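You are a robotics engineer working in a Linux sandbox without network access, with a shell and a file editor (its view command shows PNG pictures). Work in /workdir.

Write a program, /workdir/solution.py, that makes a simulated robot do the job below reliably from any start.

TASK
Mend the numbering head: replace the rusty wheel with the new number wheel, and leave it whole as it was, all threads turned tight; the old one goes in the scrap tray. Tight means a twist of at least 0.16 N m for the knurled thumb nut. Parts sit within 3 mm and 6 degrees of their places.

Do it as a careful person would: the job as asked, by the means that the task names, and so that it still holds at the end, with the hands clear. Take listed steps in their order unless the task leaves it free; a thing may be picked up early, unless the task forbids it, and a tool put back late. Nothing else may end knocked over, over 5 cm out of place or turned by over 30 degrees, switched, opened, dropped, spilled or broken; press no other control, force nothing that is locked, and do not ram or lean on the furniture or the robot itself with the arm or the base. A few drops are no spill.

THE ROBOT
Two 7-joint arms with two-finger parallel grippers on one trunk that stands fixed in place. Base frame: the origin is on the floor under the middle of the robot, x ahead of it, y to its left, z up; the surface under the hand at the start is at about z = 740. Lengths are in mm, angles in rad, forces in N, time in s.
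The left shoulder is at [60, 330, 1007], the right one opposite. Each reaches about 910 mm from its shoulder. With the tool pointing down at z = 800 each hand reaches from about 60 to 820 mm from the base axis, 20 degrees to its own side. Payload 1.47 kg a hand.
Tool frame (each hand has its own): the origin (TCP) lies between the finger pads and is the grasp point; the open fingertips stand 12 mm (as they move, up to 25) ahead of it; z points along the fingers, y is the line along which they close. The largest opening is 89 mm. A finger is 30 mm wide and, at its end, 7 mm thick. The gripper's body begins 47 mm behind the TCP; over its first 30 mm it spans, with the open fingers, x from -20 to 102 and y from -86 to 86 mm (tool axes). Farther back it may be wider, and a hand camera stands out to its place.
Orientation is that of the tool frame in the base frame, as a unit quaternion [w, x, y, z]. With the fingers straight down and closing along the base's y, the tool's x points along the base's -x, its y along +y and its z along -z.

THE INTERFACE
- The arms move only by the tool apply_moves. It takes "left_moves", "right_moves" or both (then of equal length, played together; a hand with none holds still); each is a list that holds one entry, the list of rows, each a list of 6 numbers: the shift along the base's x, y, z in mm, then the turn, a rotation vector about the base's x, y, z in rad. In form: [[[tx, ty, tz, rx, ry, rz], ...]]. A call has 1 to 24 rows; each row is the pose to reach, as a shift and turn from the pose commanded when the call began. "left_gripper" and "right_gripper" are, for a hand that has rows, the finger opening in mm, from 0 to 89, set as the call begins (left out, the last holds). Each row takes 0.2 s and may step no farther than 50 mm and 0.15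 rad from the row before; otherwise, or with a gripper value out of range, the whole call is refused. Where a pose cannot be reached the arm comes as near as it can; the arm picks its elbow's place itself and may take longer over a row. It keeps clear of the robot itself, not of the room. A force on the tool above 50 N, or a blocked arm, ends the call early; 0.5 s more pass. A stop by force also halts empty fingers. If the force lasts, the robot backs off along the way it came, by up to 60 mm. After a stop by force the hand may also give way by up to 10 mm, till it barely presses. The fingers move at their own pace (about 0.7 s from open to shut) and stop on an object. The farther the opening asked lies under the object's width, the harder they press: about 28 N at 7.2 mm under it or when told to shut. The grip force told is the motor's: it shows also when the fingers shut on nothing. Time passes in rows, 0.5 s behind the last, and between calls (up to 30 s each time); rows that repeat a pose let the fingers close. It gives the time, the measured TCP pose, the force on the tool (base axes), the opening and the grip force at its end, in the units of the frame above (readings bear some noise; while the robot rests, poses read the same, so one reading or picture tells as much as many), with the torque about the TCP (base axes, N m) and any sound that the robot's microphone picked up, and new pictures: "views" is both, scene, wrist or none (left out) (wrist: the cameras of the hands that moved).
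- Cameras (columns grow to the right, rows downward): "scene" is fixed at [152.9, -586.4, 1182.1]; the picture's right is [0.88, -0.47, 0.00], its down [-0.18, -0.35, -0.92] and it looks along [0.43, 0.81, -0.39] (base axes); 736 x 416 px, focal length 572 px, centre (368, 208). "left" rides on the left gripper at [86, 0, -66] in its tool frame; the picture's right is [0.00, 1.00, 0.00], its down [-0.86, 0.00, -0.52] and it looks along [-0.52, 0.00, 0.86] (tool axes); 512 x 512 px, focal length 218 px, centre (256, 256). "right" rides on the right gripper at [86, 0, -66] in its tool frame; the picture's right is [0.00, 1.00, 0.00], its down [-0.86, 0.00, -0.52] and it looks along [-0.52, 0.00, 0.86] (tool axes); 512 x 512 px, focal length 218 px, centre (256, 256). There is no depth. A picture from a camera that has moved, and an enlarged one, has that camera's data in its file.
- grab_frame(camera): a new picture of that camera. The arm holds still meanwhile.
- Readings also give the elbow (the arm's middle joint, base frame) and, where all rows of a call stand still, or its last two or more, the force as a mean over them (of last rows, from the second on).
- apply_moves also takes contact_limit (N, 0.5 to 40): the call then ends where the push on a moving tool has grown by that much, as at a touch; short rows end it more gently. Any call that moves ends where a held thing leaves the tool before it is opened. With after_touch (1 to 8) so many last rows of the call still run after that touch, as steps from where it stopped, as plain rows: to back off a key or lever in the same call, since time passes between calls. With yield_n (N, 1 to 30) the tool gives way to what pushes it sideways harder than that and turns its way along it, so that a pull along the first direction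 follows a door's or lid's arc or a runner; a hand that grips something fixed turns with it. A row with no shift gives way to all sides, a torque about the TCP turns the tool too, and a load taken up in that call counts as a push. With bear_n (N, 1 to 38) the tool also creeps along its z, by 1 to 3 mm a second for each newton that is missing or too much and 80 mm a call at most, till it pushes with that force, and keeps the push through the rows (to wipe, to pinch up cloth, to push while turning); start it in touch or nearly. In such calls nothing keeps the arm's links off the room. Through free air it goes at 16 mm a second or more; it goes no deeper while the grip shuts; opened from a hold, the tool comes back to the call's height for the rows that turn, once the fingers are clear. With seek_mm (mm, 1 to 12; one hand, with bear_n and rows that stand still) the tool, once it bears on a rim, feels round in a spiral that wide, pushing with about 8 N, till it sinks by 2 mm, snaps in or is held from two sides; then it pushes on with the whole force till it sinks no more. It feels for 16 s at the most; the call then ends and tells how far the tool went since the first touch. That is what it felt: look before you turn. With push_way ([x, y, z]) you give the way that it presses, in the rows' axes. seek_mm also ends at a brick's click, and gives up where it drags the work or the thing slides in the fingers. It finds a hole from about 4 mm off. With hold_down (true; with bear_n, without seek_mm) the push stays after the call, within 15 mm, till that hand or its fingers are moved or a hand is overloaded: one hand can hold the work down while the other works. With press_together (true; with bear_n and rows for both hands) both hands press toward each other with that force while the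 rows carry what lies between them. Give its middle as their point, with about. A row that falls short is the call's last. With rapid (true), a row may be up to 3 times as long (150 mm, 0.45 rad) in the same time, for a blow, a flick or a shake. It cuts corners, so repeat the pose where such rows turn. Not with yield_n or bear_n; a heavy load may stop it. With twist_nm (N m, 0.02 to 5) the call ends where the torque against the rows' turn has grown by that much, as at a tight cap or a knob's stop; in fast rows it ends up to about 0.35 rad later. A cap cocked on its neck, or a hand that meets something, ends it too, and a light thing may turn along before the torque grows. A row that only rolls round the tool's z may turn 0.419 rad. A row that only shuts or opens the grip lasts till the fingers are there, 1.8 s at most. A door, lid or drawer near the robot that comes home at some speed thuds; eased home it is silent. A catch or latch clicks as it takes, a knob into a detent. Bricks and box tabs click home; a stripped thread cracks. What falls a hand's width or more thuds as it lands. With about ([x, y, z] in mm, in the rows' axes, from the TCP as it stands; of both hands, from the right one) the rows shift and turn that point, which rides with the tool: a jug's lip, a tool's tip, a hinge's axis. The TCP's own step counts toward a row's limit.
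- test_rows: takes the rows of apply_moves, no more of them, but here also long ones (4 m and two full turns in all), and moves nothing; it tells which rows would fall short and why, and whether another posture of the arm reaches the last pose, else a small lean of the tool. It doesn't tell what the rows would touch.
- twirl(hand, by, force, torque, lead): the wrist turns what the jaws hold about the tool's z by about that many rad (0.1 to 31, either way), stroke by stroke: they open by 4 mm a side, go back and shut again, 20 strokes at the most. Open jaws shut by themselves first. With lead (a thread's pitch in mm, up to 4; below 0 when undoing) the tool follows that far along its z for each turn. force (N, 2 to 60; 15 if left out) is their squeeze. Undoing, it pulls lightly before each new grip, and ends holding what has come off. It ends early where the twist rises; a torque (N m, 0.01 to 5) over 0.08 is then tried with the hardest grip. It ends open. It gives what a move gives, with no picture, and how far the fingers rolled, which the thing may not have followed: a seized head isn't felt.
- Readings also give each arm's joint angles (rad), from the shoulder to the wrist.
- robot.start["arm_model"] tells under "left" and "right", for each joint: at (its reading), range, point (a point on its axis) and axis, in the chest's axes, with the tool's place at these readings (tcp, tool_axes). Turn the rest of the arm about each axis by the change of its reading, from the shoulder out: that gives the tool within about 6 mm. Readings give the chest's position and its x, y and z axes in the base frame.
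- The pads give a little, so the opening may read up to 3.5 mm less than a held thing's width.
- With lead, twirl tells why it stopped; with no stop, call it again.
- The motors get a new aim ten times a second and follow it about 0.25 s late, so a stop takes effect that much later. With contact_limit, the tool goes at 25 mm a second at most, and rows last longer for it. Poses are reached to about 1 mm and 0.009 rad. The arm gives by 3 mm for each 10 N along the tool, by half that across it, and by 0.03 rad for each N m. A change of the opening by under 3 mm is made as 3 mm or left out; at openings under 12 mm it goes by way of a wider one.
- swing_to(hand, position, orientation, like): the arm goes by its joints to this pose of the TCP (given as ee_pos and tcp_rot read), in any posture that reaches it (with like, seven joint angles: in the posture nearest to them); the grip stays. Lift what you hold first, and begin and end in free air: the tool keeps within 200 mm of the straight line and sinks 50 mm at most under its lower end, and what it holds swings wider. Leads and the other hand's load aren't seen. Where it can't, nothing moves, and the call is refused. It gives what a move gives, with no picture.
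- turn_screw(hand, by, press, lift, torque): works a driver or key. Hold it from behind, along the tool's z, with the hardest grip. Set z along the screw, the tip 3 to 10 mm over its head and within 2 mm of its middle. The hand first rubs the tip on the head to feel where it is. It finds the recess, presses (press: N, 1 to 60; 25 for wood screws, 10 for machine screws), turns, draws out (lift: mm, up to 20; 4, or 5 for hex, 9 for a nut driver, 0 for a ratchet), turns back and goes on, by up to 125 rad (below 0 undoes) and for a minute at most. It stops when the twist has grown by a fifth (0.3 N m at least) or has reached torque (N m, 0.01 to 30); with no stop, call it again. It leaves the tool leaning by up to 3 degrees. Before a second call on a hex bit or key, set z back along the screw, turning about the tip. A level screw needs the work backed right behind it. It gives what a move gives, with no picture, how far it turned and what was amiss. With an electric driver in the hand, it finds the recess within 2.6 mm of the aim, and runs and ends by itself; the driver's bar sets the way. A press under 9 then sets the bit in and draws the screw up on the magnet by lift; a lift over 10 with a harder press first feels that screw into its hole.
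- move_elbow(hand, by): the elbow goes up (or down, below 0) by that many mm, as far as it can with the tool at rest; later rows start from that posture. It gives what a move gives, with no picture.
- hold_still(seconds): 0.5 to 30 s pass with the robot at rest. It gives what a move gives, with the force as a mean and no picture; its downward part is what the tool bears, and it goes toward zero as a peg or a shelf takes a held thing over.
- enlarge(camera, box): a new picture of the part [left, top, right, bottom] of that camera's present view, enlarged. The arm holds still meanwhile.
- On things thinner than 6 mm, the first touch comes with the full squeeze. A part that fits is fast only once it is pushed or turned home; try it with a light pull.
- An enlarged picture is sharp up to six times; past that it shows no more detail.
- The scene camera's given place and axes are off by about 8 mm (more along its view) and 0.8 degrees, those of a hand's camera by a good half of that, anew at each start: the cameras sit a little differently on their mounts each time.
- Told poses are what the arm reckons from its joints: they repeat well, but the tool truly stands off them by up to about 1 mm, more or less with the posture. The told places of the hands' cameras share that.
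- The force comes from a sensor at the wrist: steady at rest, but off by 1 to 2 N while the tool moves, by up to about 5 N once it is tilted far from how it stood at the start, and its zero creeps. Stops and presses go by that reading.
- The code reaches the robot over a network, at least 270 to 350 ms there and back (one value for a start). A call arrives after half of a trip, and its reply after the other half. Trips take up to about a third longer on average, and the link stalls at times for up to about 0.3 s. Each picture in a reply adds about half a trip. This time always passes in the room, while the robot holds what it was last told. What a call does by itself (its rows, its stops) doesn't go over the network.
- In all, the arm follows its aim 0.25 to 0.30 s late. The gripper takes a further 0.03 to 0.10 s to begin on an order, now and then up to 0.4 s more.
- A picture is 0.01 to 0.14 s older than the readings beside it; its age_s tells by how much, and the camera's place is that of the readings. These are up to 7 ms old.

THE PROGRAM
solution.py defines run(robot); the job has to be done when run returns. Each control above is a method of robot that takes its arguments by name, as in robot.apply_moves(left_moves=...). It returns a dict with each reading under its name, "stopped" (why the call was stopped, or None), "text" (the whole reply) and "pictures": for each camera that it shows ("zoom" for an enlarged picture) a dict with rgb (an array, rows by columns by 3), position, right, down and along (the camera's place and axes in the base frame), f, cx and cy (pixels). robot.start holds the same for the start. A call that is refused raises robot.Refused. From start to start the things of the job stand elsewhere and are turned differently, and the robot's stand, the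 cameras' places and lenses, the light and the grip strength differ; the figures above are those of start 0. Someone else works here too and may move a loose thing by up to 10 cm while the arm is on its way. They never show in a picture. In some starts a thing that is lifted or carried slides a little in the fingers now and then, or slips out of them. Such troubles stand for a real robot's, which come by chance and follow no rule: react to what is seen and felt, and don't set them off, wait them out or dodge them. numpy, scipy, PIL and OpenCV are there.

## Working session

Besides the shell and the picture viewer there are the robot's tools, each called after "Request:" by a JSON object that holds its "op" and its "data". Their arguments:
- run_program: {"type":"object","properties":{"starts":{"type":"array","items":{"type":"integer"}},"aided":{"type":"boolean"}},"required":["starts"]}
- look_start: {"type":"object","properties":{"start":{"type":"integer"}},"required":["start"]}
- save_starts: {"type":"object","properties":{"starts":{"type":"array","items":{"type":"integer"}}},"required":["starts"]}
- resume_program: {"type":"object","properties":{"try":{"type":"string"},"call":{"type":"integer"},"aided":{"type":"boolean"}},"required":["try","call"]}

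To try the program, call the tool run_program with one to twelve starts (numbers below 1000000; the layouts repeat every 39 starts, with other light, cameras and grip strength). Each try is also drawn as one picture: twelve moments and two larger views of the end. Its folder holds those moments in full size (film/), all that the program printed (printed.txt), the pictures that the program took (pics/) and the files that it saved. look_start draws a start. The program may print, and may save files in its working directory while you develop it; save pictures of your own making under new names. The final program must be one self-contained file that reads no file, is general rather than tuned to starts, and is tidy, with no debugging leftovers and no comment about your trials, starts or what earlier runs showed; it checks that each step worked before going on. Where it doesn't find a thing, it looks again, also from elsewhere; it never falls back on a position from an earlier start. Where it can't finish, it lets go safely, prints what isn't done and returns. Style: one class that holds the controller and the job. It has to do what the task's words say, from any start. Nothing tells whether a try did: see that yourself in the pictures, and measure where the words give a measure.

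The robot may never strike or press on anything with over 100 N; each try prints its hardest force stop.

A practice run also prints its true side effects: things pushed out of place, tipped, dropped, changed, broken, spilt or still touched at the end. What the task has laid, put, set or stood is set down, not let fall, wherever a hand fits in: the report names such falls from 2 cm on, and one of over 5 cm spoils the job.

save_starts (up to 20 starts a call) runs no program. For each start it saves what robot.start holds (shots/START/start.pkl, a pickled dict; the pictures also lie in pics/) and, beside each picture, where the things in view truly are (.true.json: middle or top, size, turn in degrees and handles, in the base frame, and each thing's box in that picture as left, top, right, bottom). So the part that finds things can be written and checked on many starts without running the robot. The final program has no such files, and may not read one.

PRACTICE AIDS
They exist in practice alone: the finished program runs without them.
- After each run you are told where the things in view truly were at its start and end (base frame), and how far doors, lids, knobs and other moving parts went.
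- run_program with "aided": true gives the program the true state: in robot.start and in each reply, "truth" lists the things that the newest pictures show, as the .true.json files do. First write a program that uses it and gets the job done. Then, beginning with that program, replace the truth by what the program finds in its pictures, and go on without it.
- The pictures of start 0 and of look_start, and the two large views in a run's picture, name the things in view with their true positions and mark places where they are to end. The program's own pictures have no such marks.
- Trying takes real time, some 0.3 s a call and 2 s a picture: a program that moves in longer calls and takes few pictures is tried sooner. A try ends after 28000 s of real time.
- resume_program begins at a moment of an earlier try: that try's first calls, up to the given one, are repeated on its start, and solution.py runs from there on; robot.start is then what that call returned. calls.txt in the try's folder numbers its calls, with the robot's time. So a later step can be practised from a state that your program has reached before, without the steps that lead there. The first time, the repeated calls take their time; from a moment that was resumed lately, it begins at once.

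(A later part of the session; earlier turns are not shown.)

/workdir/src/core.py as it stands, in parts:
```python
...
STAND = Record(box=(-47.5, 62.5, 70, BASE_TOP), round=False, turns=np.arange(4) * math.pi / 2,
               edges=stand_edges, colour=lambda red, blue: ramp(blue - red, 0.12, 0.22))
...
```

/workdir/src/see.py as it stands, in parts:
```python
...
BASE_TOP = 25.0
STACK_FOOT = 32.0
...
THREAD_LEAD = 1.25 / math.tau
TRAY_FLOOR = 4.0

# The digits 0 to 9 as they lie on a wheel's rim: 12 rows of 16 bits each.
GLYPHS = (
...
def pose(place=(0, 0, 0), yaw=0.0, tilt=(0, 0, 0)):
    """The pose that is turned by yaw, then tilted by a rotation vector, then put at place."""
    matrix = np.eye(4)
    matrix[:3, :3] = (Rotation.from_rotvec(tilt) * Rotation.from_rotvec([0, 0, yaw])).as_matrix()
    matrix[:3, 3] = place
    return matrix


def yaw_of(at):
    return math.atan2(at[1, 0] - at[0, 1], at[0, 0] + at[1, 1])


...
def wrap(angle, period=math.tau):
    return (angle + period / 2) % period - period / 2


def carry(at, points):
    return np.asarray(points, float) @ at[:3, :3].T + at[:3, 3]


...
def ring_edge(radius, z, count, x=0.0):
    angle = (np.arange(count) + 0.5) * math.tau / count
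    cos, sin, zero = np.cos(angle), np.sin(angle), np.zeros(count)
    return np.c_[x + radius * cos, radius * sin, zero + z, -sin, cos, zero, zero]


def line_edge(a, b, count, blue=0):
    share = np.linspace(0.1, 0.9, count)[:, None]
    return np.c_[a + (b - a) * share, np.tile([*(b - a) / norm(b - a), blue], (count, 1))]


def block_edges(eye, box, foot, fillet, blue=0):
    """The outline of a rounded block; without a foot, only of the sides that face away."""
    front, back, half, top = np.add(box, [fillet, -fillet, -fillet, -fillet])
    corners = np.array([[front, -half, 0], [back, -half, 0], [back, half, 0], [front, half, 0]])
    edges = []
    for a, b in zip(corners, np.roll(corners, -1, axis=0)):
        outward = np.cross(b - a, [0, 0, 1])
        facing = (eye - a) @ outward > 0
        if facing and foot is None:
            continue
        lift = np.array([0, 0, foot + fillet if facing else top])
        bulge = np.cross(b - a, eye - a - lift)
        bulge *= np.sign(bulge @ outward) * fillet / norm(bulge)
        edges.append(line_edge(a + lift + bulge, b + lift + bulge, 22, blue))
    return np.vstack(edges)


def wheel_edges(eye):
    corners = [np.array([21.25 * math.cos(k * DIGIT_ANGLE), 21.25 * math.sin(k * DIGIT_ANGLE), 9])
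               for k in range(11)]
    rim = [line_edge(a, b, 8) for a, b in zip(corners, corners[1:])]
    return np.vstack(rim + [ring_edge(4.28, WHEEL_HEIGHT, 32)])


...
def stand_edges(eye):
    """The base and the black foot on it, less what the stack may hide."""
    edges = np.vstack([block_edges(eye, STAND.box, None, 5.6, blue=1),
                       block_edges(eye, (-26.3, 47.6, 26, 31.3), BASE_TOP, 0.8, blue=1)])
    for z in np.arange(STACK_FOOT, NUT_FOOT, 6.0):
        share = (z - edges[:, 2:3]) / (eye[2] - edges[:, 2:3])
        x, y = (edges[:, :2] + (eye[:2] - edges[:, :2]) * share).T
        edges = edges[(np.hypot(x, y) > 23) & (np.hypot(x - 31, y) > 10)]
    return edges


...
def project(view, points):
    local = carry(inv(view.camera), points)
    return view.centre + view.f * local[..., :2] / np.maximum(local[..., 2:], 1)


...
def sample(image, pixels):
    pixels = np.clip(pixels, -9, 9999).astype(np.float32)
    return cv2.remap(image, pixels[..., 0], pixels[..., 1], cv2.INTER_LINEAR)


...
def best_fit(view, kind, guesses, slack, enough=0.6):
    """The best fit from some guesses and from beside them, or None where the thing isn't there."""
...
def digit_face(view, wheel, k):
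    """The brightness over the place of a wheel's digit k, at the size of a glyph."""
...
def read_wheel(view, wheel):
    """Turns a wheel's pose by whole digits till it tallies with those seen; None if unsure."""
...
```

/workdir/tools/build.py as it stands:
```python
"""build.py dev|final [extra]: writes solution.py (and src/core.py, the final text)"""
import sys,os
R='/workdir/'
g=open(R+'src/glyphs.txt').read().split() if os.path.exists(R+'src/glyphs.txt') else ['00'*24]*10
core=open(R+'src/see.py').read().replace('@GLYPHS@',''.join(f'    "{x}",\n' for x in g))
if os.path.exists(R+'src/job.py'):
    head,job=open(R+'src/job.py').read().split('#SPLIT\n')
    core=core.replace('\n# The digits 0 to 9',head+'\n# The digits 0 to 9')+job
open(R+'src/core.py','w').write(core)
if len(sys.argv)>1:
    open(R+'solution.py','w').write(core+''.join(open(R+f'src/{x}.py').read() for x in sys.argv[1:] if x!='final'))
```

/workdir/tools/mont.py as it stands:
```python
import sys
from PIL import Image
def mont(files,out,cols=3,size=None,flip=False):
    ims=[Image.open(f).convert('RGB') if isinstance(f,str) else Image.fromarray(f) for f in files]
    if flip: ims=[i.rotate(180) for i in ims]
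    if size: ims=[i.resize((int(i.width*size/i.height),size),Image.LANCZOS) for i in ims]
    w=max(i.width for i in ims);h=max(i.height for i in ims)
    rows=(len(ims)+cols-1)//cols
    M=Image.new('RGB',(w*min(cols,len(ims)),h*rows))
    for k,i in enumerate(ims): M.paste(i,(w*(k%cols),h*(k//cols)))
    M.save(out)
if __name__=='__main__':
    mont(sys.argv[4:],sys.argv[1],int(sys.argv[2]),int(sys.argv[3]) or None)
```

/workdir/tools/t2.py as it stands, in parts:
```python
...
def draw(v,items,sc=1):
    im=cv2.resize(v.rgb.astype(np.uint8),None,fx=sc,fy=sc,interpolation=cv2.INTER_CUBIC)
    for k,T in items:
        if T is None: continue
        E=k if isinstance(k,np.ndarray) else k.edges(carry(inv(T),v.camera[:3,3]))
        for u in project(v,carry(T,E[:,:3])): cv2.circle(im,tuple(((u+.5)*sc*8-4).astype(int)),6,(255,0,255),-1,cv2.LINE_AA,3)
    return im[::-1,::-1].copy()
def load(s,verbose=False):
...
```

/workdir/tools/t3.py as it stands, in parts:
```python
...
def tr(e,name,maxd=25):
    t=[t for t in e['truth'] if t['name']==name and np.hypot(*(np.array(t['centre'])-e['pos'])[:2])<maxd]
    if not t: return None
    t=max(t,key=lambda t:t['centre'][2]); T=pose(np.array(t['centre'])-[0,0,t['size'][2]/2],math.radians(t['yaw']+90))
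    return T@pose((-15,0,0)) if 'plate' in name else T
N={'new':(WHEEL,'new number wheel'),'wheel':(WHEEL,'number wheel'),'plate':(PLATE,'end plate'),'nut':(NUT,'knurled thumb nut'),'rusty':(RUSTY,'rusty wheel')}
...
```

```bash
cd /workdir && python3 tools/t3.py held | sort -k3,3 -s | sed 's/ wrong.*//'; python3 tools/t3.py stand| sed 's/ wrong.*//'; python3 tools/t3.py on| sed 's/ wrong.*//'
```

```text
0 held new 0.0 None n7 best 0.18
3 held new 0.0 None n7 best 0.16
6 held new 40.3 [-0.72  0.84  0.98] y-0.4 t[ 0.  -0.2] n7 best 0.76
11 held new 0.0 None n7 best 0.13
28 held new 40.5 [ 0.28 -0.51 -0.33] y-0.4 t[-0.1  0.1] n7 best 0.79
0 held nut 28.8 [ 0.62 -0.7   0.18] y0.0 t[-0.1 -0.2] n1 best 0.93
0 held nut 28.8 [ 0.09 -0.05  0.59] y0.0 t[0.3 0.3] n1 best 0.95
3 held nut 28.8 [ 1.08 -0.42  0.23] y-0.0 t[0.  0.2] n7 best 0.87
3 held nut 28.8 [ 0.73 -0.12 -0.38] y0.0 t[ 0.5 -0.3] n1 best 0.93
6 held nut 28.1 [0.05 0.06 0.14] y-0.0 t[-0.  -0.3] n7 best 0.86
6 held nut 28.1 [0.24 0.04 0.29] y-0.0 t[-0.3  0. ] n7 best 0.92
11 held nut 28.4 [ 1.12 -0.4  -0.14] y0.0 t[ 0.  -0.7] n1 best 0.95
11 held nut 28.0 [ 2.29 -0.82  0.74] y0.0 t[-0.1 -0.8] n7 best 0.87
28 held nut 27.9 [-0.07 -0.1   0.03] y-0.0 t[-0.3  0.6] n7 best 0.85
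28 held nut 27.9 [ 0.81 -0.52  0.61] y-0.0 t[-0.1  0.6] n7 best 0.93
0 held plate 36.0 [ 0.73 -0.56  0.98] y0.1 t[-0.4  0.8] n7 best 0.89
0 held plate 36.0 [-0.05 -0.54 -0.15] y0.0 t[0.  0.2] n7 best 0.90
3 held plate 36.0 [ 1.41  0.1  -0.19] y-0.0 t[-0.1  0.9] n7 best 0.73
3 held plate 36.0 [ 0.92  0.1  -2.8 ] y0.2 t[ 0.1 -0.7] n7 best 0.75
6 held plate 36.1 [0.87 0.38 0.48] y-0.6 t[0.  0.8] n7 best 0.84
6 held plate 36.1 [-0.64  0.34  0.13] y-0.5 t[-0.3 -0.2] n7 best 0.75
11 held plate 36.0 [ 0.07 -0.15  0.54] y-0.5 t[0.5 0.8] n7 best 0.80
11 held plate 0.0 None n7 best 0.18
28 held plate 35.9 [ 0.63 -0.15  0.73] y-0.1 t[-0.5  0.8] n7 best 0.83
28 held plate 35.9 [-0.36  0.07 -0.26] y-0.3 t[-0.3 -0.4] n7 best 0.83
0 held rusty 40.4 [-0.21 -0.26  1.29] y-0.0 t[0.4 0.1] n7 best 0.91
3 held rusty 40.4 [ 0.74 -0.1   0.24] y0.2 t[0.2 0.2] n7 best 0.79
6 held rusty 40.3 [-0.01  0.15 -0.08] y-0.8 t[0.1 0.3] n7 best 0.84
11 held rusty 40.4 [-0.69  0.68  0.94] y-0.6 t[ 0.  -0.1] n7 best 0.89
28 held rusty 40.5 [ 0.24 -0.02  0.19] y-0.1 t[0.  0.3] n7 best 0.71
0 held wheel 40.4 [-0.22 -0.23  0.76] y0.0 t[ 0.1 -0.1] n7 best 0.93
0 held wheel 40.4 [ 0.12 -0.09  0.62] y0.3 t[0.2 0.6] n7 best 0.93
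3 held wheel 40.4 [0.57 0.5  0.31] y0.2 t[0.2 0.3] n7 best 0.85
3 held wheel 40.4 [ 3.36 -0.74 -1.11] y0.2 t[0.2 0.1] n7 best 0.85
6 held wheel 40.3 [-0.43  0.42 -0.62] y-0.8 t[-0.2  0.1] n7 best 0.79
6 held wheel 40.3 [ 0.96 -0.8  -0.23] y-0.6 t[-0.4 -0.2] n7 best 0.75
11 held wheel 40.4 [-1.11  0.55 -0.19] y-0.5 t[ 0. -0.] n7 best 0.90
11 held wheel 40.4 [-0.97  0.38  0.84] y-0.4 t[0.4 0. ] n7 best 0.91
28 held wheel 40.5 [-0.65 -0.02 -2.59] y0.1 t[-0. -0.] n7 best 0.79
28 held wheel 0.0 None n7 best 0.16
0 stand [ 1.49 -0.16  0.23] y0.0 t[0. 0.] n7 best 0.89
0 stand [ 1.26 -0.36  0.17] y0.0 t[0.1 0. ] n7 best 0.89
0 stand [ 0.21 -0.18 -0.08] y0.0 t[0. 0.] n7 best 0.91
0 stand [ 1.02 -0.36  0.16] y0.0 t[0.1 0.1] n7 best 0.87
3 stand [-0.05 -0.07 -0.08] y0.0 t[0.1 0. ] n1 best 0.99
3 stand [-0.39 -0.29 -0.91] y0.0 t[0.1 0. ] n1 best 0.97
3 stand [ 0.65 -0.48 -0.87] y0.1 t[0. 0.] n7 best 0.90
3 stand [ 0.38 -0.8  -1.38] y0.1 t[0.  0.1] n7 best 0.78
6 stand [-0.26  0.08 -0.01] y-0.0 t[ 0.1 -0. ] n1 best 1.00
6 stand [-0.23 -0.03 -0.01] y-0.0 t[ 0.1 -0. ] n1 best 1.00
6 stand [0.08 0.32 0.08] y0.1 t[ 0. -0.] n1 best 0.96
6 stand [ 0.01  0.28 -0.01] y0.1 t[-0.2 -0. ] n1 best 0.99
11 stand [-0.08  0.2  -0.19] y0.0 t[-0.1 -0.1] n1 best 1.00
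11 stand [-0.07  0.13 -0.3 ] y0.0 t[-0.1 -0.1] n1 best 0.99
11 stand [ 1.16  0.33 -0.28] y-0.0 t[-0.   0.1] n7 best 0.90
11 stand [ 0.35 -0.33  0.09] y0.0 t[ 0.  -0.1] n1 best 0.96
28 stand [ 0.1  -0.3  -0.21] y-0.1 t[0.1 0. ] n1 best 0.98
28 stand [-0.09 -0.19 -0.18] y-0.1 t[ 0.1 -0. ] n1 best 1.00
28 stand [ 0.77 -0.3  -0.2 ] y0.0 t[0.  0.1] n7 best 0.85
28 stand [ 0.54 -0.43 -0.31] y0.0 t[-0.1  0. ] n7 best 0.83
0 on plate [-0.13 -0.37  0.06] y-0.0 t[-0.1  0.8] truth [ 0.29 -0.08  0.  ] y-0.0  n7 best 0.73
0 on wheel [-0.3  -0.11  0.03] y0.1 t[ 0.1 -0.2] truth [ 0.43 -0.27  0.  ] y-0.0  n21 best 0.87
0 on rusty [-0.45 -0.16  0.36] y0.2 t[ 0.3 -0. ] truth [ 0.43 -0.27  0.  ] y-0.0  n21 best 0.77
0 on new None truth None n21 best 0.21
0 on wheel None truth [  0.43  -0.27 -12.  ] y1. n21 best 0.24
0 on plate [ 1.72 -0.69 -0.94] y-0.6 t[-0.8 -0.7] truth [ 0.29 -0.08 -2.  ] y-0.0  n7 best 0.68
3 on plate [-0.83  0.09 -0.3 ] y-0.0 t[-0.1 -0.8] truth [-0.51  0.49  0.  ] y-0.4  n7 best 0.73
3 on wheel [-0.47  0.27  0.32] y0.4 t[ 0.2 -0.2] truth [-0.76 -0.14  0.  ] y-0.4  n21 best 0.74
3 on rusty [-0.53  0.19  0.45] y0.4 t[0.4 0.1] truth [-0.76 -0.14  0.  ] y-0.4  n21 best 0.82
3 on new None truth None n21 best 0.23
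3 on wheel None truth [ -0.76  -0.14 -12.  ] y-2 n21 best 0.25
3 on plate [ 1.16 -0.54 -2.57] y0.5 t[ 0.9 -0.7] truth [-0.51  0.49 -2.  ] y-0.4  n7 best 0.73
6 on plate [-0.45  0.03 -0.1 ] y0.0 t[-0.2  0.9] truth [0.26 0.01 0.  ] y0.9 t[0. n7 best 0.77
6 on wheel [-0.29  0.32  0.03] y0.2 t[ 0.1 -0.2] truth [-0.26  0.8   0.  ] y0.9 t n21 best 0.86
6 on rusty [-0.39  0.3   0.  ] y0.2 t[0.3 0.1] truth [-0.26  0.8   0.  ] y0.9 t n21 best 0.79
6 on new [-0.28  0.41  0.63] y0.5 t[0.2 0.1] truth [-0.04 -0.18  0.  ] y-143. n21 best 0.83
6 on wheel [-0.04  0.49  0.01] y36.6 t[-0.  -0.2] truth [-0.26  0.8   0.  ] y0.9 t n21 best 0.86
6 on plate [-0.74  0.7  -0.23] y0.2 t[-0.3 -0.3] truth [0.03 0.99 0.  ] y0.9 t[0. n7 best 0.72
11 on plate [-0.95  0.17  0.11] y0.0 t[ 0.2 -0.2] truth [ 0.02 -0.2   0.  ] y0.8 t n7 best 0.73
11 on wheel [-0.28  0.14  0.02] y-0.1 t[ 0.  -0.1] truth [0.02 0.07 0.  ] y0.8 t[0. n21 best 0.82
11 on rusty [-0.38 -0.13  0.09] y0.1 t[-0.   0.1] truth [0.02 0.07 0.  ] y0.8 t[0. n21 best 0.87
11 on new None truth None n21 best 0.25
11 on wheel None truth [  0.02   0.07 -12.  ] y0. n21 best 0.26
11 on plate None truth None n7 best 0.20
28 on plate [-0.09 -0.13 -0.  ] y0.0 t[0.2 0.9] truth [-0.43 -0.93  0.  ] y0.1 t n7 best 0.77
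28 on wheel [-0.29  0.07  0.26] y0.1 t[ 0.2 -0.1] truth [-0.19 -0.6   0.  ] y0.1 t n21 best 0.85
28 on rusty [-0.54  0.09  0.41] y36.2 t[0.3 0.2] truth [-0.19 -0.6   0.  ] y0.1 t n21 best 0.77
28 on new [-0.22  0.01  0.28] y36.0 t[ 0.2 -0.1] truth [-0.19 -0.6   0.  ] y0.1 t n21 best 0.79
28 on wheel None truth [ -0.19  -0.6  -24.  ] y0. n21 best 0.24
28 on plate [-0.07 -0.27  1.52] y0.5 t[1.1 0.9] truth [-0.88  0.22 -2.  ] y-0.9  n7 best 0.72
```

```bash
cd /workdir && cat > /tmp/a.py <<'EOF'
import sys; sys.path[:0]=['tools','src']
from t2 import *
ims=[]
for s in (0,3,11,28):
    D,V,H=load(s)
    for i in (18,23,28,33):
        v=V(i); T=best_fit(v,STAND,[H],(3,.7,.003,.03),.3); v=V(i-1)
        u=(511-project(v,carry(T,[0,0,110])))*4; u=u.astype(int)
        ims.append(draw(v,[(ring_edge(2.8,112,24),T)],4)[u[1]-110:u[1]+110,u[0]-150:u[0]+150])
mont(ims,'view/a.png',4)
D,V,H=load(0); ims=[draw(V(i),[(STAND,best_fit(V(i),STAND,[H],(3,.7,.003,.03),.3))],2)[300:] for i in (18,28)]
mont(ims,'view/b.png',2,500)
EOF
python3 /tmp/a.py
```

```text
(no output)
```

View /workdir/view/a.png

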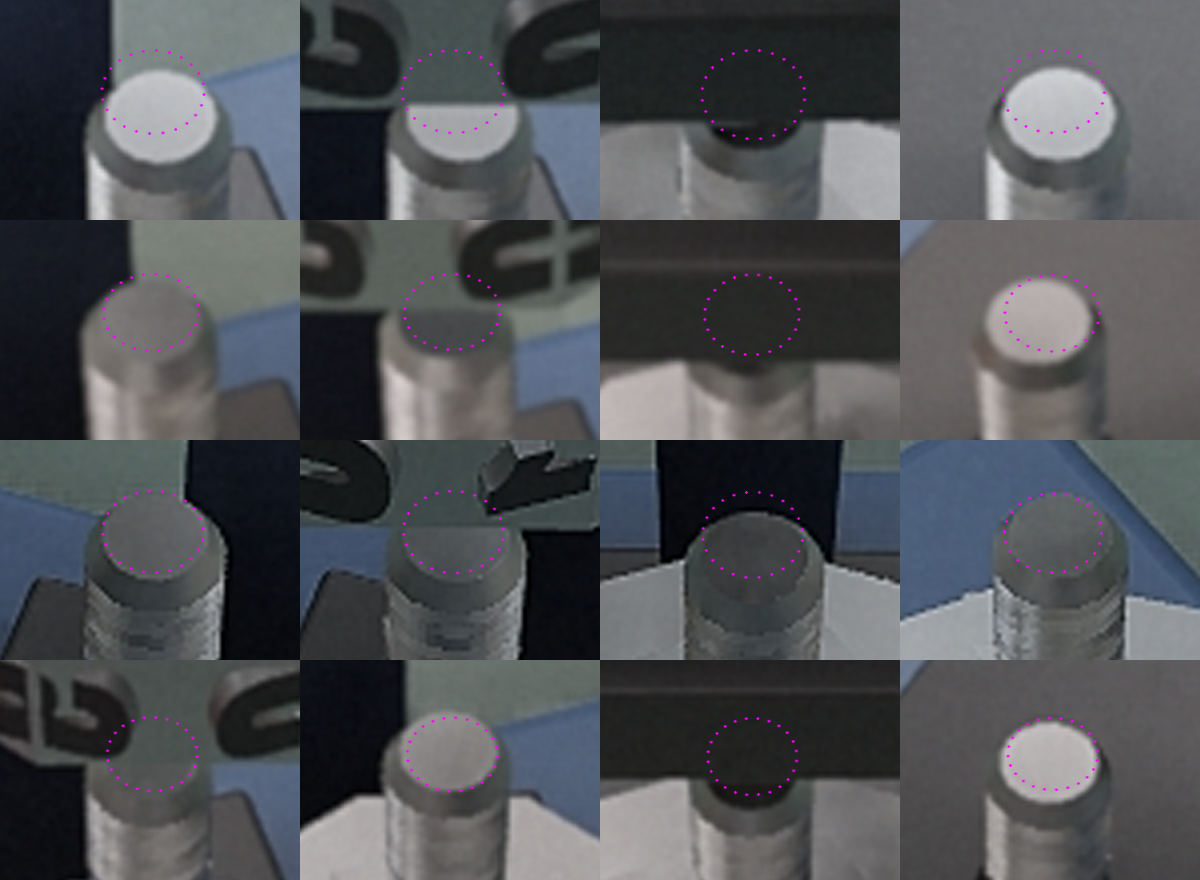

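View /workdir/view/b.png

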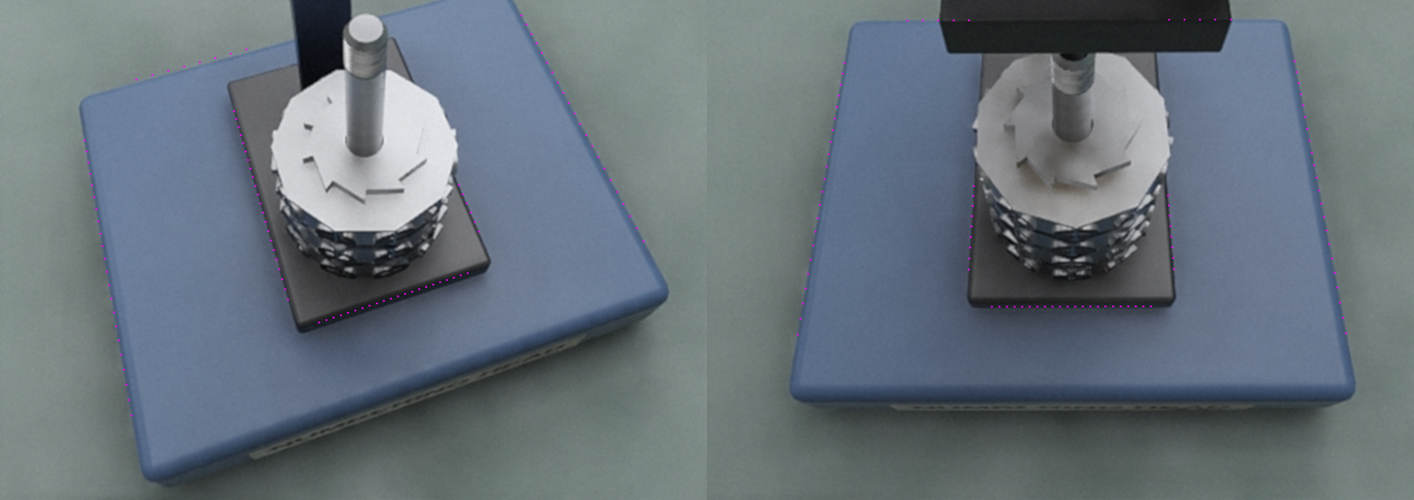

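```bash
cd /workdir && python3 - <<'EOF'
s=open('src/see.py').read()
a=s.index("def block_edges"); b=s.index("def wheel_edges")
s=s[:a]+'''def block_edges(eye, box, foot, fillet, blue=0):
    """The edges of a rounded block; without a foot, only of the sides that face away."""
    front, back, half, top = np.add(box, [fillet, -fillet, -fillet, -fillet])
    corners = np.array([[front, -half, 0], [back, -half, 0], [back, half, 0], [front, half, 0]])
    edges = []
    for a, b in zip(corners, np.roll(corners, -1, axis=0)):
        outward = np.cross(b - a, UP) / norm(b - a)
        facing = (eye - a) @ outward > 0
        if facing and foot is None:
            continue
        lift = UP * (foot + fillet if facing else top)
        bulge = np.cross(b - a, eye - a - lift)
        shifts = [lift + bulge * np.sign(bulge @ outward) * fillet / norm(bulge)]
        if facing:
            shifts.append(UP * top + (UP + outward) * 0.7 * fillet)
        edges += [line_edge(a + shift, b + shift, 22, blue) for shift in shifts]
    return np.vstack(edges)


'''+s[b:]
s=s.replace("BASE_TOP, 0.8, blue=1)])","BASE_TOP, 0.8)])").replace("TRAY_FLOOR = 4.0\n","TRAY_FLOOR = 4.0\nUP = np.array([0.0, 0.0, 1.0])\n")
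open('src/see.py','w').write(s)
EOF
python3 tools/build.py
cat > /tmp/a.py <<'EOF'
import sys; sys.path[:0]=['tools','src']
from t2 import *
# gradient profile down the foot's facing side, and the plate's
for s in (0,3,6,11,28):
    D,V,H=load(s)
    for i in (3,6,11):
        v=V(i); z=np.arange(20,38,.5); P=np.array([[[-26.3,y,k] for k in z] for y in range(-20,20,2) if abs(y)>11],float)
        p=sample(v.smooth,project(v,carry(H,P))).mean(0); g=norm(np.diff(p,axis=0),axis=1)
        print(s,i,[(float(z[k]+.25),round(float(g[k]),1)) for k in range(1,len(g)-1) if g[k]>g[k-1] and g[k]>=g[k+1] and g[k]>1.5])
EOF
python3 /tmp/a.py; python3 tools/t2.py | grep -v "^[0-9]* [45]"; python3 tools/t3.py stand| cut -c1-30,48-66 | paste - - ;python3 tools/t3.py held | grep plate | sed 's/ wrong.*//'; python3 tools/t3.py table | grep plate
```

```text
0 3 [(20.75, 2.1), (25.75, 4.4), (32.25, 4.2), (35.25, 7.3), (36.75, 5.9)]
0 6 [(24.75, 4.2), (26.25, 5.4), (32.25, 2.3), (36.25, 6.8)]
0 11 [(20.75, 2.3), (25.75, 7.9), (35.75, 9.6)]
3 3 [(25.25, 5.7), (34.25, 7.6)]
3 6 [(25.25, 6.9), (34.75, 8.3)]
3 11 [(25.25, 7.7), (34.25, 8.0)]
6 3 [(25.75, 5.6), (35.25, 7.4)]
6 6 [(25.75, 6.9), (35.25, 9.0)]
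6 11 [(21.25, 1.7), (25.75, 6.8), (32.25, 5.5), (35.25, 7.7)]
11 3 [(25.25, 6.1), (35.25, 6.5)]
11 6 [(25.75, 9.9), (35.75, 9.6)]
11 11 [(20.75, 1.6), (25.25, 9.4), (32.25, 5.3), (35.25, 10.1)]
28 3 [(23.25, 4.6), (25.25, 7.5), (33.25, 8.0), (35.25, 10.1)]
28 6 [(23.25, 3.3), (25.25, 6.5), (26.25, 6.6), (30.75, 2.1), (34.75, 9.3)]
28 11 [(25.75, 6.6), (32.75, 4.6), (35.25, 7.6)]
0 3 [-4.7  -3.78  4.64] y0.1 t[-0.5 -0. ] n28 best 0.92 wrong 0.57
0 6 [-4.6  -3.06  4.93] y0.0 t[-0.5  0. ] n28 best 0.92 wrong 0.64
  cal [1.56 1.25 6.07] [-0.44  0.28  0.  ] y0.0 t[0. 0.] [-0.01  0.16 -0.06  0.02 -0.05  0.4  -0.08  0.05  0.03  0.06 -0.16 -0.38]
3 3 [ 4.49  7.23 -1.36] y0.3 t[ 0.3 -0.1] n28 best 0.91 wrong 0.49
3 6 [ 4.59  7.09 -1.74] y0.4 t[ 0.3 -0. ] n28 best 0.91 wrong 0.50
  cal [-5.57 -2.32 -3.3 ] [0.77 0.19 0.  ] y0.4 t[0. 0.] [ 0.25 -0.08 -0.17  0.02 -0.14 -0.08 -0.15  0.18  0.11 -0.12  0.04  0.14]
6 3 [ 6.21  4.73 -2.79] y-0.9 t[ 0.2 -0.1] n28 best 0.91 wrong 0.50
6 6 [ 6.04  5.1  -2.8 ] y-0.9 t[ 0.3 -0. ] n28 best 0.91 wrong 0.49
  cal [-4.43 -3.41 -5.55] [ 0.23 -0.83  0.  ] y-0.9 t[0. 0.] [ 0.11  0.25 -0.13 -0.   -0.04 -0.02 -0.03  0.06  0.29 -0.07 -0.27 -0.14]
11 3 [-0.89 -2.9   2.39] y-0.8 t[-0.1 -0.4] n28 best 0.91 wrong 0.44
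11 6 [-0.95 -2.93  2.33] y-0.8 t[-0.1 -0.2] n28 best 0.91 wrong 0.63
  cal [2.19 0.82 2.84] [ 0.04 -0.1   0.  ] y-0.8 t[0. 0.] [-0.    0.22  0.04 -0.05 -0.09 -0.29  0.15  0.07  0.2  -0.1  -0.2   0.05]
28 3 [ 9.45 -3.76 -9.56] y-0.2 t[-0.5 -0.6] n28 best 0.91 wrong 0.59
28 6 [ 9.12 -3.02 -9.89] y-0.2 t[-0.5 -0.5] n28 best 0.91 wrong 0.45
  cal [  1.64  -0.42 -12.7 ] [0.12 0.54 0.  ] y-0.2 t[0. 0.] [ 0.3  -0.05 -0.3  -0.03 -0.25  0.09 -0.19  0.38  0.15 -0.08 -0.08  0.05]
0 stand [0.26 0.16 0.16] y0.1 est 0.83 wrong 0.00	0 stand [ 0.08 -0.05  0.08] y07 best 0.78 wrong 0
0 stand [ 0.16 -0.24 -0.24] y0best 0.76 wrong 0.0	0 stand [ 1.23  0.2  -0.13] y07 best 0.84 wrong 0
3 stand [-0.14  0.21 -0.22] y0best 0.87 wrong 0.0	3 stand [-0.32 -0.03 -1.06] y07 best 0.86 wrong 0
3 stand [-0.47 -0.37 -1.01] y0best 0.77 wrong 0.0	3 stand [-0.27 -0.28 -1.15] y07 best 0.72 wrong 0
6 stand [-0.13  0.29 -0.15] y07 best 0.83 wrong 0	6 stand [-0.1   0.17 -0.14] y07 best 0.84 wrong 0
6 stand [ 0.06  0.37 -0.07] y0best 0.78 wrong 0.0	6 stand [ 1.26  0.07 -0.41] y- best 0.71 wrong 0.
11 stand [-0.02  0.01 -0.33] y n7 best 0.82 wrong	11 stand [-0.03 -0.1  -0.44] y n7 best 0.82 wrong
11 stand [ 1.2   0.18 -0.45] y7 best 0.81 wrong 0	11 stand [0.4  0.21 0.33] y-0. best 0.86 wrong 0.
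28 stand [ 0.1   0.19 -0.24] yn7 best 0.84 wrong 	28 stand [-0.04  0.28 -0.24] yn7 best 0.84 wrong 
28 stand [ 0.33 -0.32 -0.21] y7 best 0.78 wrong 0	28 stand [ 1.59 -0.42 -0.63] y n7 best 0.71 wrong
0 held plate 36.0 [ 0.82 -0.56  0.82] y0.1 t[-0.3  0.9] n7 best 0.89
0 held plate 36.0 [ 0.04 -0.48 -0.34] y0.1 t[1.1 0.3] n7 best 0.86
3 held plate 36.0 [ 1.62  0.09 -0.56] y0.1 t[0.2 0.8] n7 best 0.78
3 held plate 36.0 [ 1.06  0.16 -3.07] y0.3 t[ 0.2 -0.6] n7 best 0.80
6 held plate 36.1 [0.95 0.37 0.29] y-0.6 t[-0.   0.8] n7 best 0.86
6 held plate 36.1 [-0.7   0.32  0.12] y-0.5 t[-0.4  0. ] n7 best 0.80
11 held plate 36.0 [ 0.14 -0.21  0.44] y-0.5 t[0.5 0.9] n7 best 0.84
11 held plate 0.0 None n7 best 0.24
28 held plate 35.9 [ 0.67 -0.18  0.59] y-0.1 t[-0.4  0.8] n7 best 0.86
28 held plate 35.9 [-0.36  0.07 -0.28] y-0.3 t[-0.3 -0.2] n7 best 0.85
0 far plate [-0.45 -0.33  1.27] y0.1 t[-0.   0.8] n2 best 0.95 wrong 0.53
0 table plate [-0.37 -0.37  0.32] y0.2 t[-0.2  0.1] n2 best 0.97 wrong 0.70
3 far plate [-0.52 -0.69 -0.54] y0.2 t[-0.3  0.6] n16 best 0.95 wrong 0.68
3 table plate [-0.13 -0.48 -1.36] y0.2 t[-0.2  0. ] n16 best 0.97 wrong 0.71
6 far plate [-0.16 -0.18  0.71] y-0.4 t[-0.1  0.7] n16 best 0.94 wrong 0.57
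6 table plate [ 0.18  0.06 -0.19] y-0.5 t[-0.1  0.1] n16 best 0.99 wrong 0.72
11 far plate [-0.16  0.36  0.58] y-0.4 t[0.1 0.5] n2 best 0.97 wrong 0.73
11 table plate [-0.18  0.29  0.07] y-0.4 t[0.1 0.2] n2 best 1.00 wrong 0.71
28 far plate [ 0.06 -0.35  0.87] y-0.2 t[-0.1  0.7] n2 best 0.95 wrong 0.73
28 table plate [ 0.54 -0.45 -0.2 ] y-0.3 t[-0.1  0.2] n16 best 0.99 wrong 0.74
```

```bash
cd /workdir && python3 - <<'EOF'
s=open('src/see.py').read()
s=s.replace("shifts.append(UP * top + (UP + outward) * 0.7 * fillet)","shifts.append(UP * top + (0.93 * UP + 0.37 * outward) * fillet)")
s=s.replace("(-26.3, 47.6, 26, 31.3), BASE_TOP, 0.8)","(-26, 47.7, 26, STACK_FOOT), 24.0, 1.2)")
open('src/see.py','w').write(s)
EOF
python3 tools/build.py;  python3 tools/t2.py; python3 tools/t3.py stand| sed 's/ y.*best//; s/wrong.*//' | paste - - - -;  python3 tools/t3.py on| grep -v None | sed 's/truth.*best//; s/wrong.*//' | paste - - 
```

```text
0 3 [-4.88 -3.78  4.7 ] y0.1 t[-0.5  0. ] n4 best 0.98 wrong 0.45
0 4 [0.52 5.88 4.09] y0.1 t[ 0.4 -0.1] n4 best 0.96 wrong 0.37
0 5 [-4.79  2.66  4.38] y0.1 t[-0.1  0.2] n4 best 0.95 wrong 0.38
0 6 [-4.74 -3.06  4.94] y0.0 t[-0.5  0.1] n4 best 0.96 wrong 0.37
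  cal [1.53 1.07 6.02] [-0.48  0.25  0.  ] y0.0 t[0. 0.] [-0.01  0.16 -0.18  0.05 -0.06  0.45 -0.13  0.05  0.14  0.08 -0.14 -0.42]
3 3 [ 4.08  7.11 -0.89] y0.3 t[ 0.3 -0.1] n4 best 0.96 wrong 0.46
3 4 [ 4.27 -6.47 -1.63] y0.4 t[ 0.1 -0.6] n28 best 0.85 wrong 0.35
3 5 [ 8.83  0.23 -1.53] y0.3 t[ 0.4 -0.3] n28 best 0.83 wrong 0.56
3 6 [ 4.29  7.08 -1.62] y0.4 t[0.3 0.1] n28 best 0.97 wrong 0.83
  cal [-5.62 -2.59 -3.11] [0.68 0.14 0.  ] y0.4 t[0. 0.] [ 0.3  -0.05 -0.5   0.07 -0.13  0.2  -0.22  0.12  0.12 -0.16  0.06  0.18]
6 3 [ 5.96  4.67 -2.54] y-1.0 t[ 0.2 -0.1] n4 best 1.00 wrong 0.51
6 4 [ 1.22 -8.47 -3.03] y-0.9 t[ 0.  -0.4] n28 best 0.84 wrong 0.40
6 5 [ 7.98 -3.32 -3.12] y-0.8 t[ 0.3 -0.4] n4 best 0.93 wrong 0.36
6 6 [ 5.87  5.1  -2.76] y-0.9 t[0.3 0.1] n4 best 1.00 wrong 0.48
  cal [-4.46 -3.6  -5.46] [ 0.17 -0.85  0.  ] y-0.9 t[0. 0.] [ 0.13  0.27 -0.32  0.03 -0.01  0.16 -0.05 -0.01  0.26 -0.11 -0.25 -0.11]
11 3 [-1.14 -2.89  2.45] y-0.8 t[-0.1 -0.3] n4 best 1.00 wrong 0.47
11 4 [3.27 0.61 2.54] y-0.8 t[ 0.2 -0.1] n28 best 0.89 wrong 0.51
11 5 [ 2.08 -2.56  2.4 ] y-0.9 t[ 0.1 -0.3] n28 best 0.87 wrong 0.54
11 6 [-1.21 -2.93  2.34] y-0.8 t[-0.1 -0.1] n4 best 0.98 wrong 0.46
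  cal [2.18 0.48 2.9 ] [ 0.02 -0.13  0.  ] y-0.8 t[0. 0.] [ 0.03  0.13  0.02  0.04 -0.07 -0.13  0.01  0.13  0.02 -0.08 -0.19  0.09]
28 3 [ 9.25 -3.8  -9.38] y-0.2 t[-0.5 -0.5] n4 best 1.00 wrong 0.46
28 4 [ -7.53  -3.14 -10.32] y-0.2 t[0.2 0.2] n28 best 0.91 wrong 0.68
28 5 [  0.95  -8.89 -10.33] y-0.2 t[-0.4  0.2] n4 best 0.98 wrong 0.44
28 6 [ 8.84 -3.02 -9.82] y-0.2 t[-0.5 -0.4] n28 best 1.00 wrong 0.78
  cal [  1.64  -0.72 -12.61] [0.09 0.54 0.  ] y-0.2 t[0. 0.] [ 0.27 -0.02 -0.44 -0.02 -0.23  0.27 -0.18  0.34  0.13 -0.07 -0.09  0.04]
0 stand [ 0.23 -0.42  0.21] 0.96 	0 stand [ 0.03 -0.57  0.14] 0.97 	0 stand [ 0.18 -0.24 -0.23] 0.95 	0 stand [-0.09 -0.47  0.14] 0.99 
3 stand [-0.33  0.16 -0.36] 0.94 	3 stand [-0.53 -0.12 -1.16] 0.78 	3 stand [-0.44 -0.41 -1.21] 0.93 	3 stand [-0.3  -0.06 -1.24] 0.99 
6 stand [-0.21  0.27 -0.22] 0.98 	6 stand [-0.21  0.15 -0.21] 0.97 	6 stand [ 0.15  0.33 -0.17] 0.96 	6 stand [-0.    0.5  -0.17] 1.00 
11 stand [-0.06  0.02 -0.4 ] 0.97 	11 stand [-0.07 -0.08 -0.52] 0.95 	11 stand [ 0.08  0.2  -0.41] 0.98 	11 stand [-0.2  -0.24  0.09] 1.00 
28 stand [-0.02 -0.37 -0.24] 0.93 	28 stand [-0.14 -0.24 -0.27] 0.97 	28 stand [ 0.36 -0.34 -0.3 ] 0.96 	28 stand [ 0.34 -0.03 -0.3 ] 1.00 
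0 on plate [ 0.1  -0.37 -0.16] y-0.1 t[-0.2  0.8]  0.76 	0 on wheel [-0.1  -0.16 -0.2 ] y0.1 t[ 0.1 -0.4]  0.87 
0 on rusty [-0.24 -0.22  0.16] y0.1 t[ 0.3 -0.1]  0.77 	0 on plate [ 0.44 -1.04 -2.96] y0.3 t[ 0.5 -5.6]  0.82 
3 on plate [ 0.55  0.1  -0.67] y-0.0 t[-0.2  0.6]  0.77 	3 on wheel [-0.17  0.2  -0.04] y36.3 t[ 0.2 -0.2]  0.75 
3 on rusty [-0.2   0.11  0.07] y0.4 t[0.4 0.1]  0.82 	3 on plate [ 1.15 -0.64 -2.4 ] y0.6 t[ 0.8 -0.4]  0.59 
6 on plate [-0.2   0.05 -0.37] y0.0 t[-0.1  0.8]  0.81 	6 on wheel [-0.02  0.27 -0.28] y0.2 t[ 0.1 -0.3]  0.86 
6 on rusty [-0.06  0.24 -0.35] y0.2 t[ 0.2 -0.1]  0.79 	6 on new [0.07 0.35 0.27] y0.6 t[ 0.1 -0.1]  0.83 
6 on wheel [ 0.24  0.45 -0.31] y0.6 t[-0.  -0.3]  0.85 	6 on plate [ 0.35  0.75 -0.54] y0.2 t[-0.2  0.7]  0.79 
11 on plate [-0.17  0.15 -0.07] y0.0 t[0.2 0.7]  0.77 	11 on wheel [-0.14  0.2  -0.21] y-0.2 t[ 0.1 -0.2]  0.82 
11 on rusty [-0.15 -0.04 -0.22] y0.0 t[ 0.  -0.1]  0.87 	28 on plate [ 0.12 -0.11 -0.29] y0.1 t[0.1 0.7]  0.80 
28 on wheel [-0.04  0.04  0.02] y0.1 t[ 0.1 -0.2]  0.85 	28 on rusty [-0.35  0.09  0.31] y36.2 t[0.3 0.2]  0.78 
28 on new [ 0.1  -0.03  0.01] y36.0 t[ 0.1 -0.2]  0.79 	28 on plate [ 0.12 -0.26  1.32] y0.6 t[1.1 0.8]  0.62 
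```

```bash
cd /workdir && cat > tools/glyph.py <<'EOF'
import sys; sys.path[:0]=['tools','src']
from t3 import *
S={k:[] for k in range(10)}; tests=[]
for s in (0,3,6,11,28):
    D,V,H=load(s)
    for i,e in enumerate(D):
        w=e['tag'].split()
        if w[0] in('table','held','far','on') and w[1] in('new','wheel'):
            t=tr(e,N[w[1]][1]); v=V(i)
            if t is None: continue
            T=best_fit(v,WHEEL,[t],(2,2,.02,.1))
            if T is None: continue
            tests.append((s,e['tag'],v,T))
            if w[0] in('far','on') or w[0]=='held' and e['open']<5: continue
            eye=carry(inv(T),v.camera[:3,3])
            for k in range(10):
                a=abs(wrap(math.atan2(-eye[1],-eye[0])-k*DIGIT_ANGLE))
                if a<1.05: f=digit_face(v,T,k); S[k].append((a,(f-f.mean())/f.std()))
G=[];ims=[];b=[]
for k in range(10):
    L=[f for a,f in S[k] if a<.6] or [f for a,f in S[k]]; m=np.mean(L,0); m=(m-m.min())/(m.max()-m.min()); g=m<.5
    G.append(np.packbits(g).tobytes().hex()); up=lambda a:cv2.resize(np.uint8(a*255),None,fx=7,fy=7,interpolation=0); ims.append(up(m)); b.append(up(~g))
mont([np.dstack([np.pad(i,3,constant_values=128)]*3) for i in ims+b],'view/a.png',10)
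open('src/glyphs.txt','w').write('\n'.join(G)); core.GLYPHS=G
print([(s,t,None if (r:=read_wheel(v,T@pose(yaw=3*DIGIT_ANGLE))) is None else round(yaw_of(inv(T)@r)/DIGIT_ANGLE)) for s,t,v,T in tests])
EOF
python3 tools/glyph.py
```

```text
[(0, 'on wheel', None), (0, 'held wheel', 0), (0, 'far new', 0), (0, 'table new', 0), (0, 'far wheel', None), (0, 'table wheel', None), (0, 'held wheel', 0), (0, 'on wheel', None), (3, 'on wheel', None), (3, 'held wheel', 0), (3, 'far new', 0), (3, 'far wheel', None), (3, 'table wheel', None), (3, 'held wheel', 0), (3, 'on wheel', None), (6, 'on wheel', None), (6, 'held wheel', 0), (6, 'far new', 0), (6, 'table new', 0), (6, 'held new', 0), (6, 'on new', 0), (6, 'far wheel', None), (6, 'table wheel', None), (6, 'held wheel', 0), (6, 'on wheel', None), (11, 'on wheel', 0), (11, 'held wheel', 0), (11, 'far new', 0), (11, 'table new', 0), (11, 'far wheel', 0), (11, 'table wheel', 0), (11, 'held wheel', 0), (11, 'on wheel', 0), (28, 'on wheel', None), (28, 'held wheel', 0), (28, 'far new', None), (28, 'table new', None), (28, 'held new', 0), (28, 'on new', None), (28, 'far wheel', None)]
```

View /workdir/view/a.png

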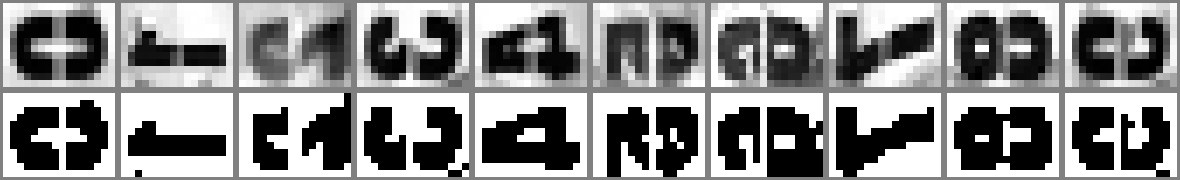

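```bash
cd /workdir && cat >> tools/glyph.py <<'EOF'
def pattern(image,b):
    image = cv2.GaussianBlur(np.float32(image), (0, 0), b).ravel()
    return (image - image.mean()) / (norm(image - image.mean()) + 1e-6)
for b in (.3,.6):
  for W in ((0,1,1,0),(.6,1,1,.6),(1,1,1,1)):
    gl=np.array([pattern(np.unpackbits(np.frombuffer(bytes.fromhex(g), np.uint8)).reshape(12, 16),b) for g in G]); M=[]
    for s,t,v,T in tests:
        eye = carry(inv(T), v.camera[:3, 3]); first = math.floor(math.atan2(-eye[1], -eye[0]) / DIGIT_ANGLE)
        vo=sum(w*np.roll(gl@-pattern(digit_face(v,T,k),b),-k) for w,k in zip(W,range(first-1,first+3)))/sum(W); M.append((vo[0],vo[0]-vo[1:].max()))
    print(b,W,np.percentile(M,[0,10,50],axis=0).T.ravel())
EOF
python3 tools/glyph.py | tail -n +2
```

```text
0.3 (0, 1, 1, 0) [0.54 0.61 0.83 0.04 0.06 0.14]
0.3 (0.6, 1, 1, 0.6) [0.42 0.49 0.62 0.03 0.07 0.11]
0.3 (1, 1, 1, 1) [0.38 0.46 0.55 0.01 0.07 0.1 ]
0.6 (0, 1, 1, 0) [ 0.55  0.62  0.88 -0.02  0.02  0.12]
0.6 (0.6, 1, 1, 0.6) [ 0.45  0.53  0.68 -0.01  0.05  0.1 ]
0.6 (1, 1, 1, 1) [ 0.41  0.5   0.62 -0.01  0.04  0.1 ]
```

```bash
cd /workdir && cat > tools/glyph.py <<'EOF'
import sys,glob; sys.path[:0]=['tools','src']
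from t3 import *
tests=[]
for s in (0,3,6,11,28):
    D,V,H=load(s)
    for i,e in enumerate(D):
        w=e['tag'].split()
        if w[0] in('table','held','far','on') and w[1] in('new','wheel'):
            t=tr(e,N[w[1]][1]); v=V(i)
            if t is None: continue
            T=best_fit(v,WHEEL,[t],(2,2,.02,.1))
            if T is not None: tests.append((s,w[0],v,T))
def face(view,wheel,k,r,curve,n=(24,16),pc=70):
    y, z = np.meshgrid(np.linspace(-5.4, 5.4, n[0]*3), np.linspace(8.1, 0.9, n[1]*3))
    points = carry(wheel @ pose(yaw=math.pi + k * DIGIT_ANGLE), np.dstack([r-curve*y*y/2/r, y, z]))
    f = sample(view.rgb, project(view, points)).mean(axis=2); lo,hi=np.percentile(f,[10,pc])
    return cv2.resize(np.clip(f,lo,hi), n, interpolation=cv2.INTER_AREA)
def pat(f): f=np.float32(f).ravel(); f=f-f.mean(); return f/(norm(f)+1e-6)
def side(v,T): eye=carry(inv(T),v.camera[:3,3]); return math.atan2(-eye[1],-eye[0])
for r,curve,pc in [(20.7,0,70),(21,0,70),(21.3,0,70),(21.6,0,70),(21.3,1,70),(21.6,1,70),(21.9,1,70),(21.3,1,60),(21.3,1,80)]:
    G=[]
    for k in range(10):
        S=[(a,pat(face(v,T,k,r,curve,pc=pc))) for s,t,v,T in tests if t in('table','held') and (a:=abs(wrap(side(v,T)-k*DIGIT_ANGLE)))<1.05]
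        m=np.mean([f for a,f in S if a<.6] or [f for a,f in S],0); G.append(m<(m.min()+m.max())/2)
    gl=np.array([pat(g) for g in G]); o=f'{r} {curve} {pc}'
    for W in ((0,1,1,0),(.5,1,1,.5)):
      for lam in (100,.5):
        A=np.linalg.solve(gl@gl.T+lam*np.eye(10),gl)*(1+lam); M=[]
        for s,t,v,T in tests:
            first=math.floor(side(v,T)/DIGIT_ANGLE); vo=sum(w*np.roll(A@-pat(face(v,T,k,r,curve,pc=pc)),-k) for w,k in zip(W,range(first-1,first+3)))/sum(W); M.append((vo[0],vo[0]-vo[1:].max()))
        o+=f' {np.percentile(M,[0,50],axis=0).T.ravel()}'
    print(o)
EOF
python3 tools/glyph.py
```

```text
20.7 0 70 [0.62 0.76 0.06 0.2 ] [0.31 0.5  0.09 0.27] [ 0.48  0.58 -0.01  0.11] [0.21 0.35 0.   0.13]
21 0 70 [0.61 0.81 0.06 0.12] [0.25 0.46 0.05 0.26] [0.48 0.63 0.02 0.12] [ 0.18  0.34 -0.03  0.17]
21.3 0 70 [0.46 0.85 0.08 0.15] [0.27 0.46 0.08 0.26] [0.37 0.67 0.1  0.17] [0.24 0.35 0.09 0.18]
21.6 0 70 [0.14 0.81 0.06 0.23] [0.16 0.53 0.09 0.29] [ 0.1   0.62 -0.    0.1 ] [0.13 0.38 0.03 0.14]
21.3 1 70 [0.62 0.83 0.08 0.15] [0.26 0.48 0.03 0.26] [0.49 0.64 0.06 0.15] [0.21 0.35 0.01 0.16]
21.6 1 70 [0.37 0.81 0.08 0.22] [0.23 0.51 0.07 0.29] [0.29 0.65 0.04 0.13] [0.2  0.36 0.04 0.16]
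21.9 1 70 [0.09 0.77 0.01 0.2 ] [0.12 0.5  0.04 0.25] [ 0.06  0.6  -0.09  0.06] [ 0.09  0.34 -0.08  0.12]
21.3 1 60 [0.61 0.84 0.09 0.16] [0.27 0.47 0.07 0.26] [0.47 0.64 0.08 0.16] [0.21 0.34 0.04 0.17]
21.3 1 80 [0.62 0.8  0.08 0.17] [0.26 0.49 0.05 0.27] [0.5  0.63 0.05 0.16] [0.21 0.36 0.02 0.16]
```

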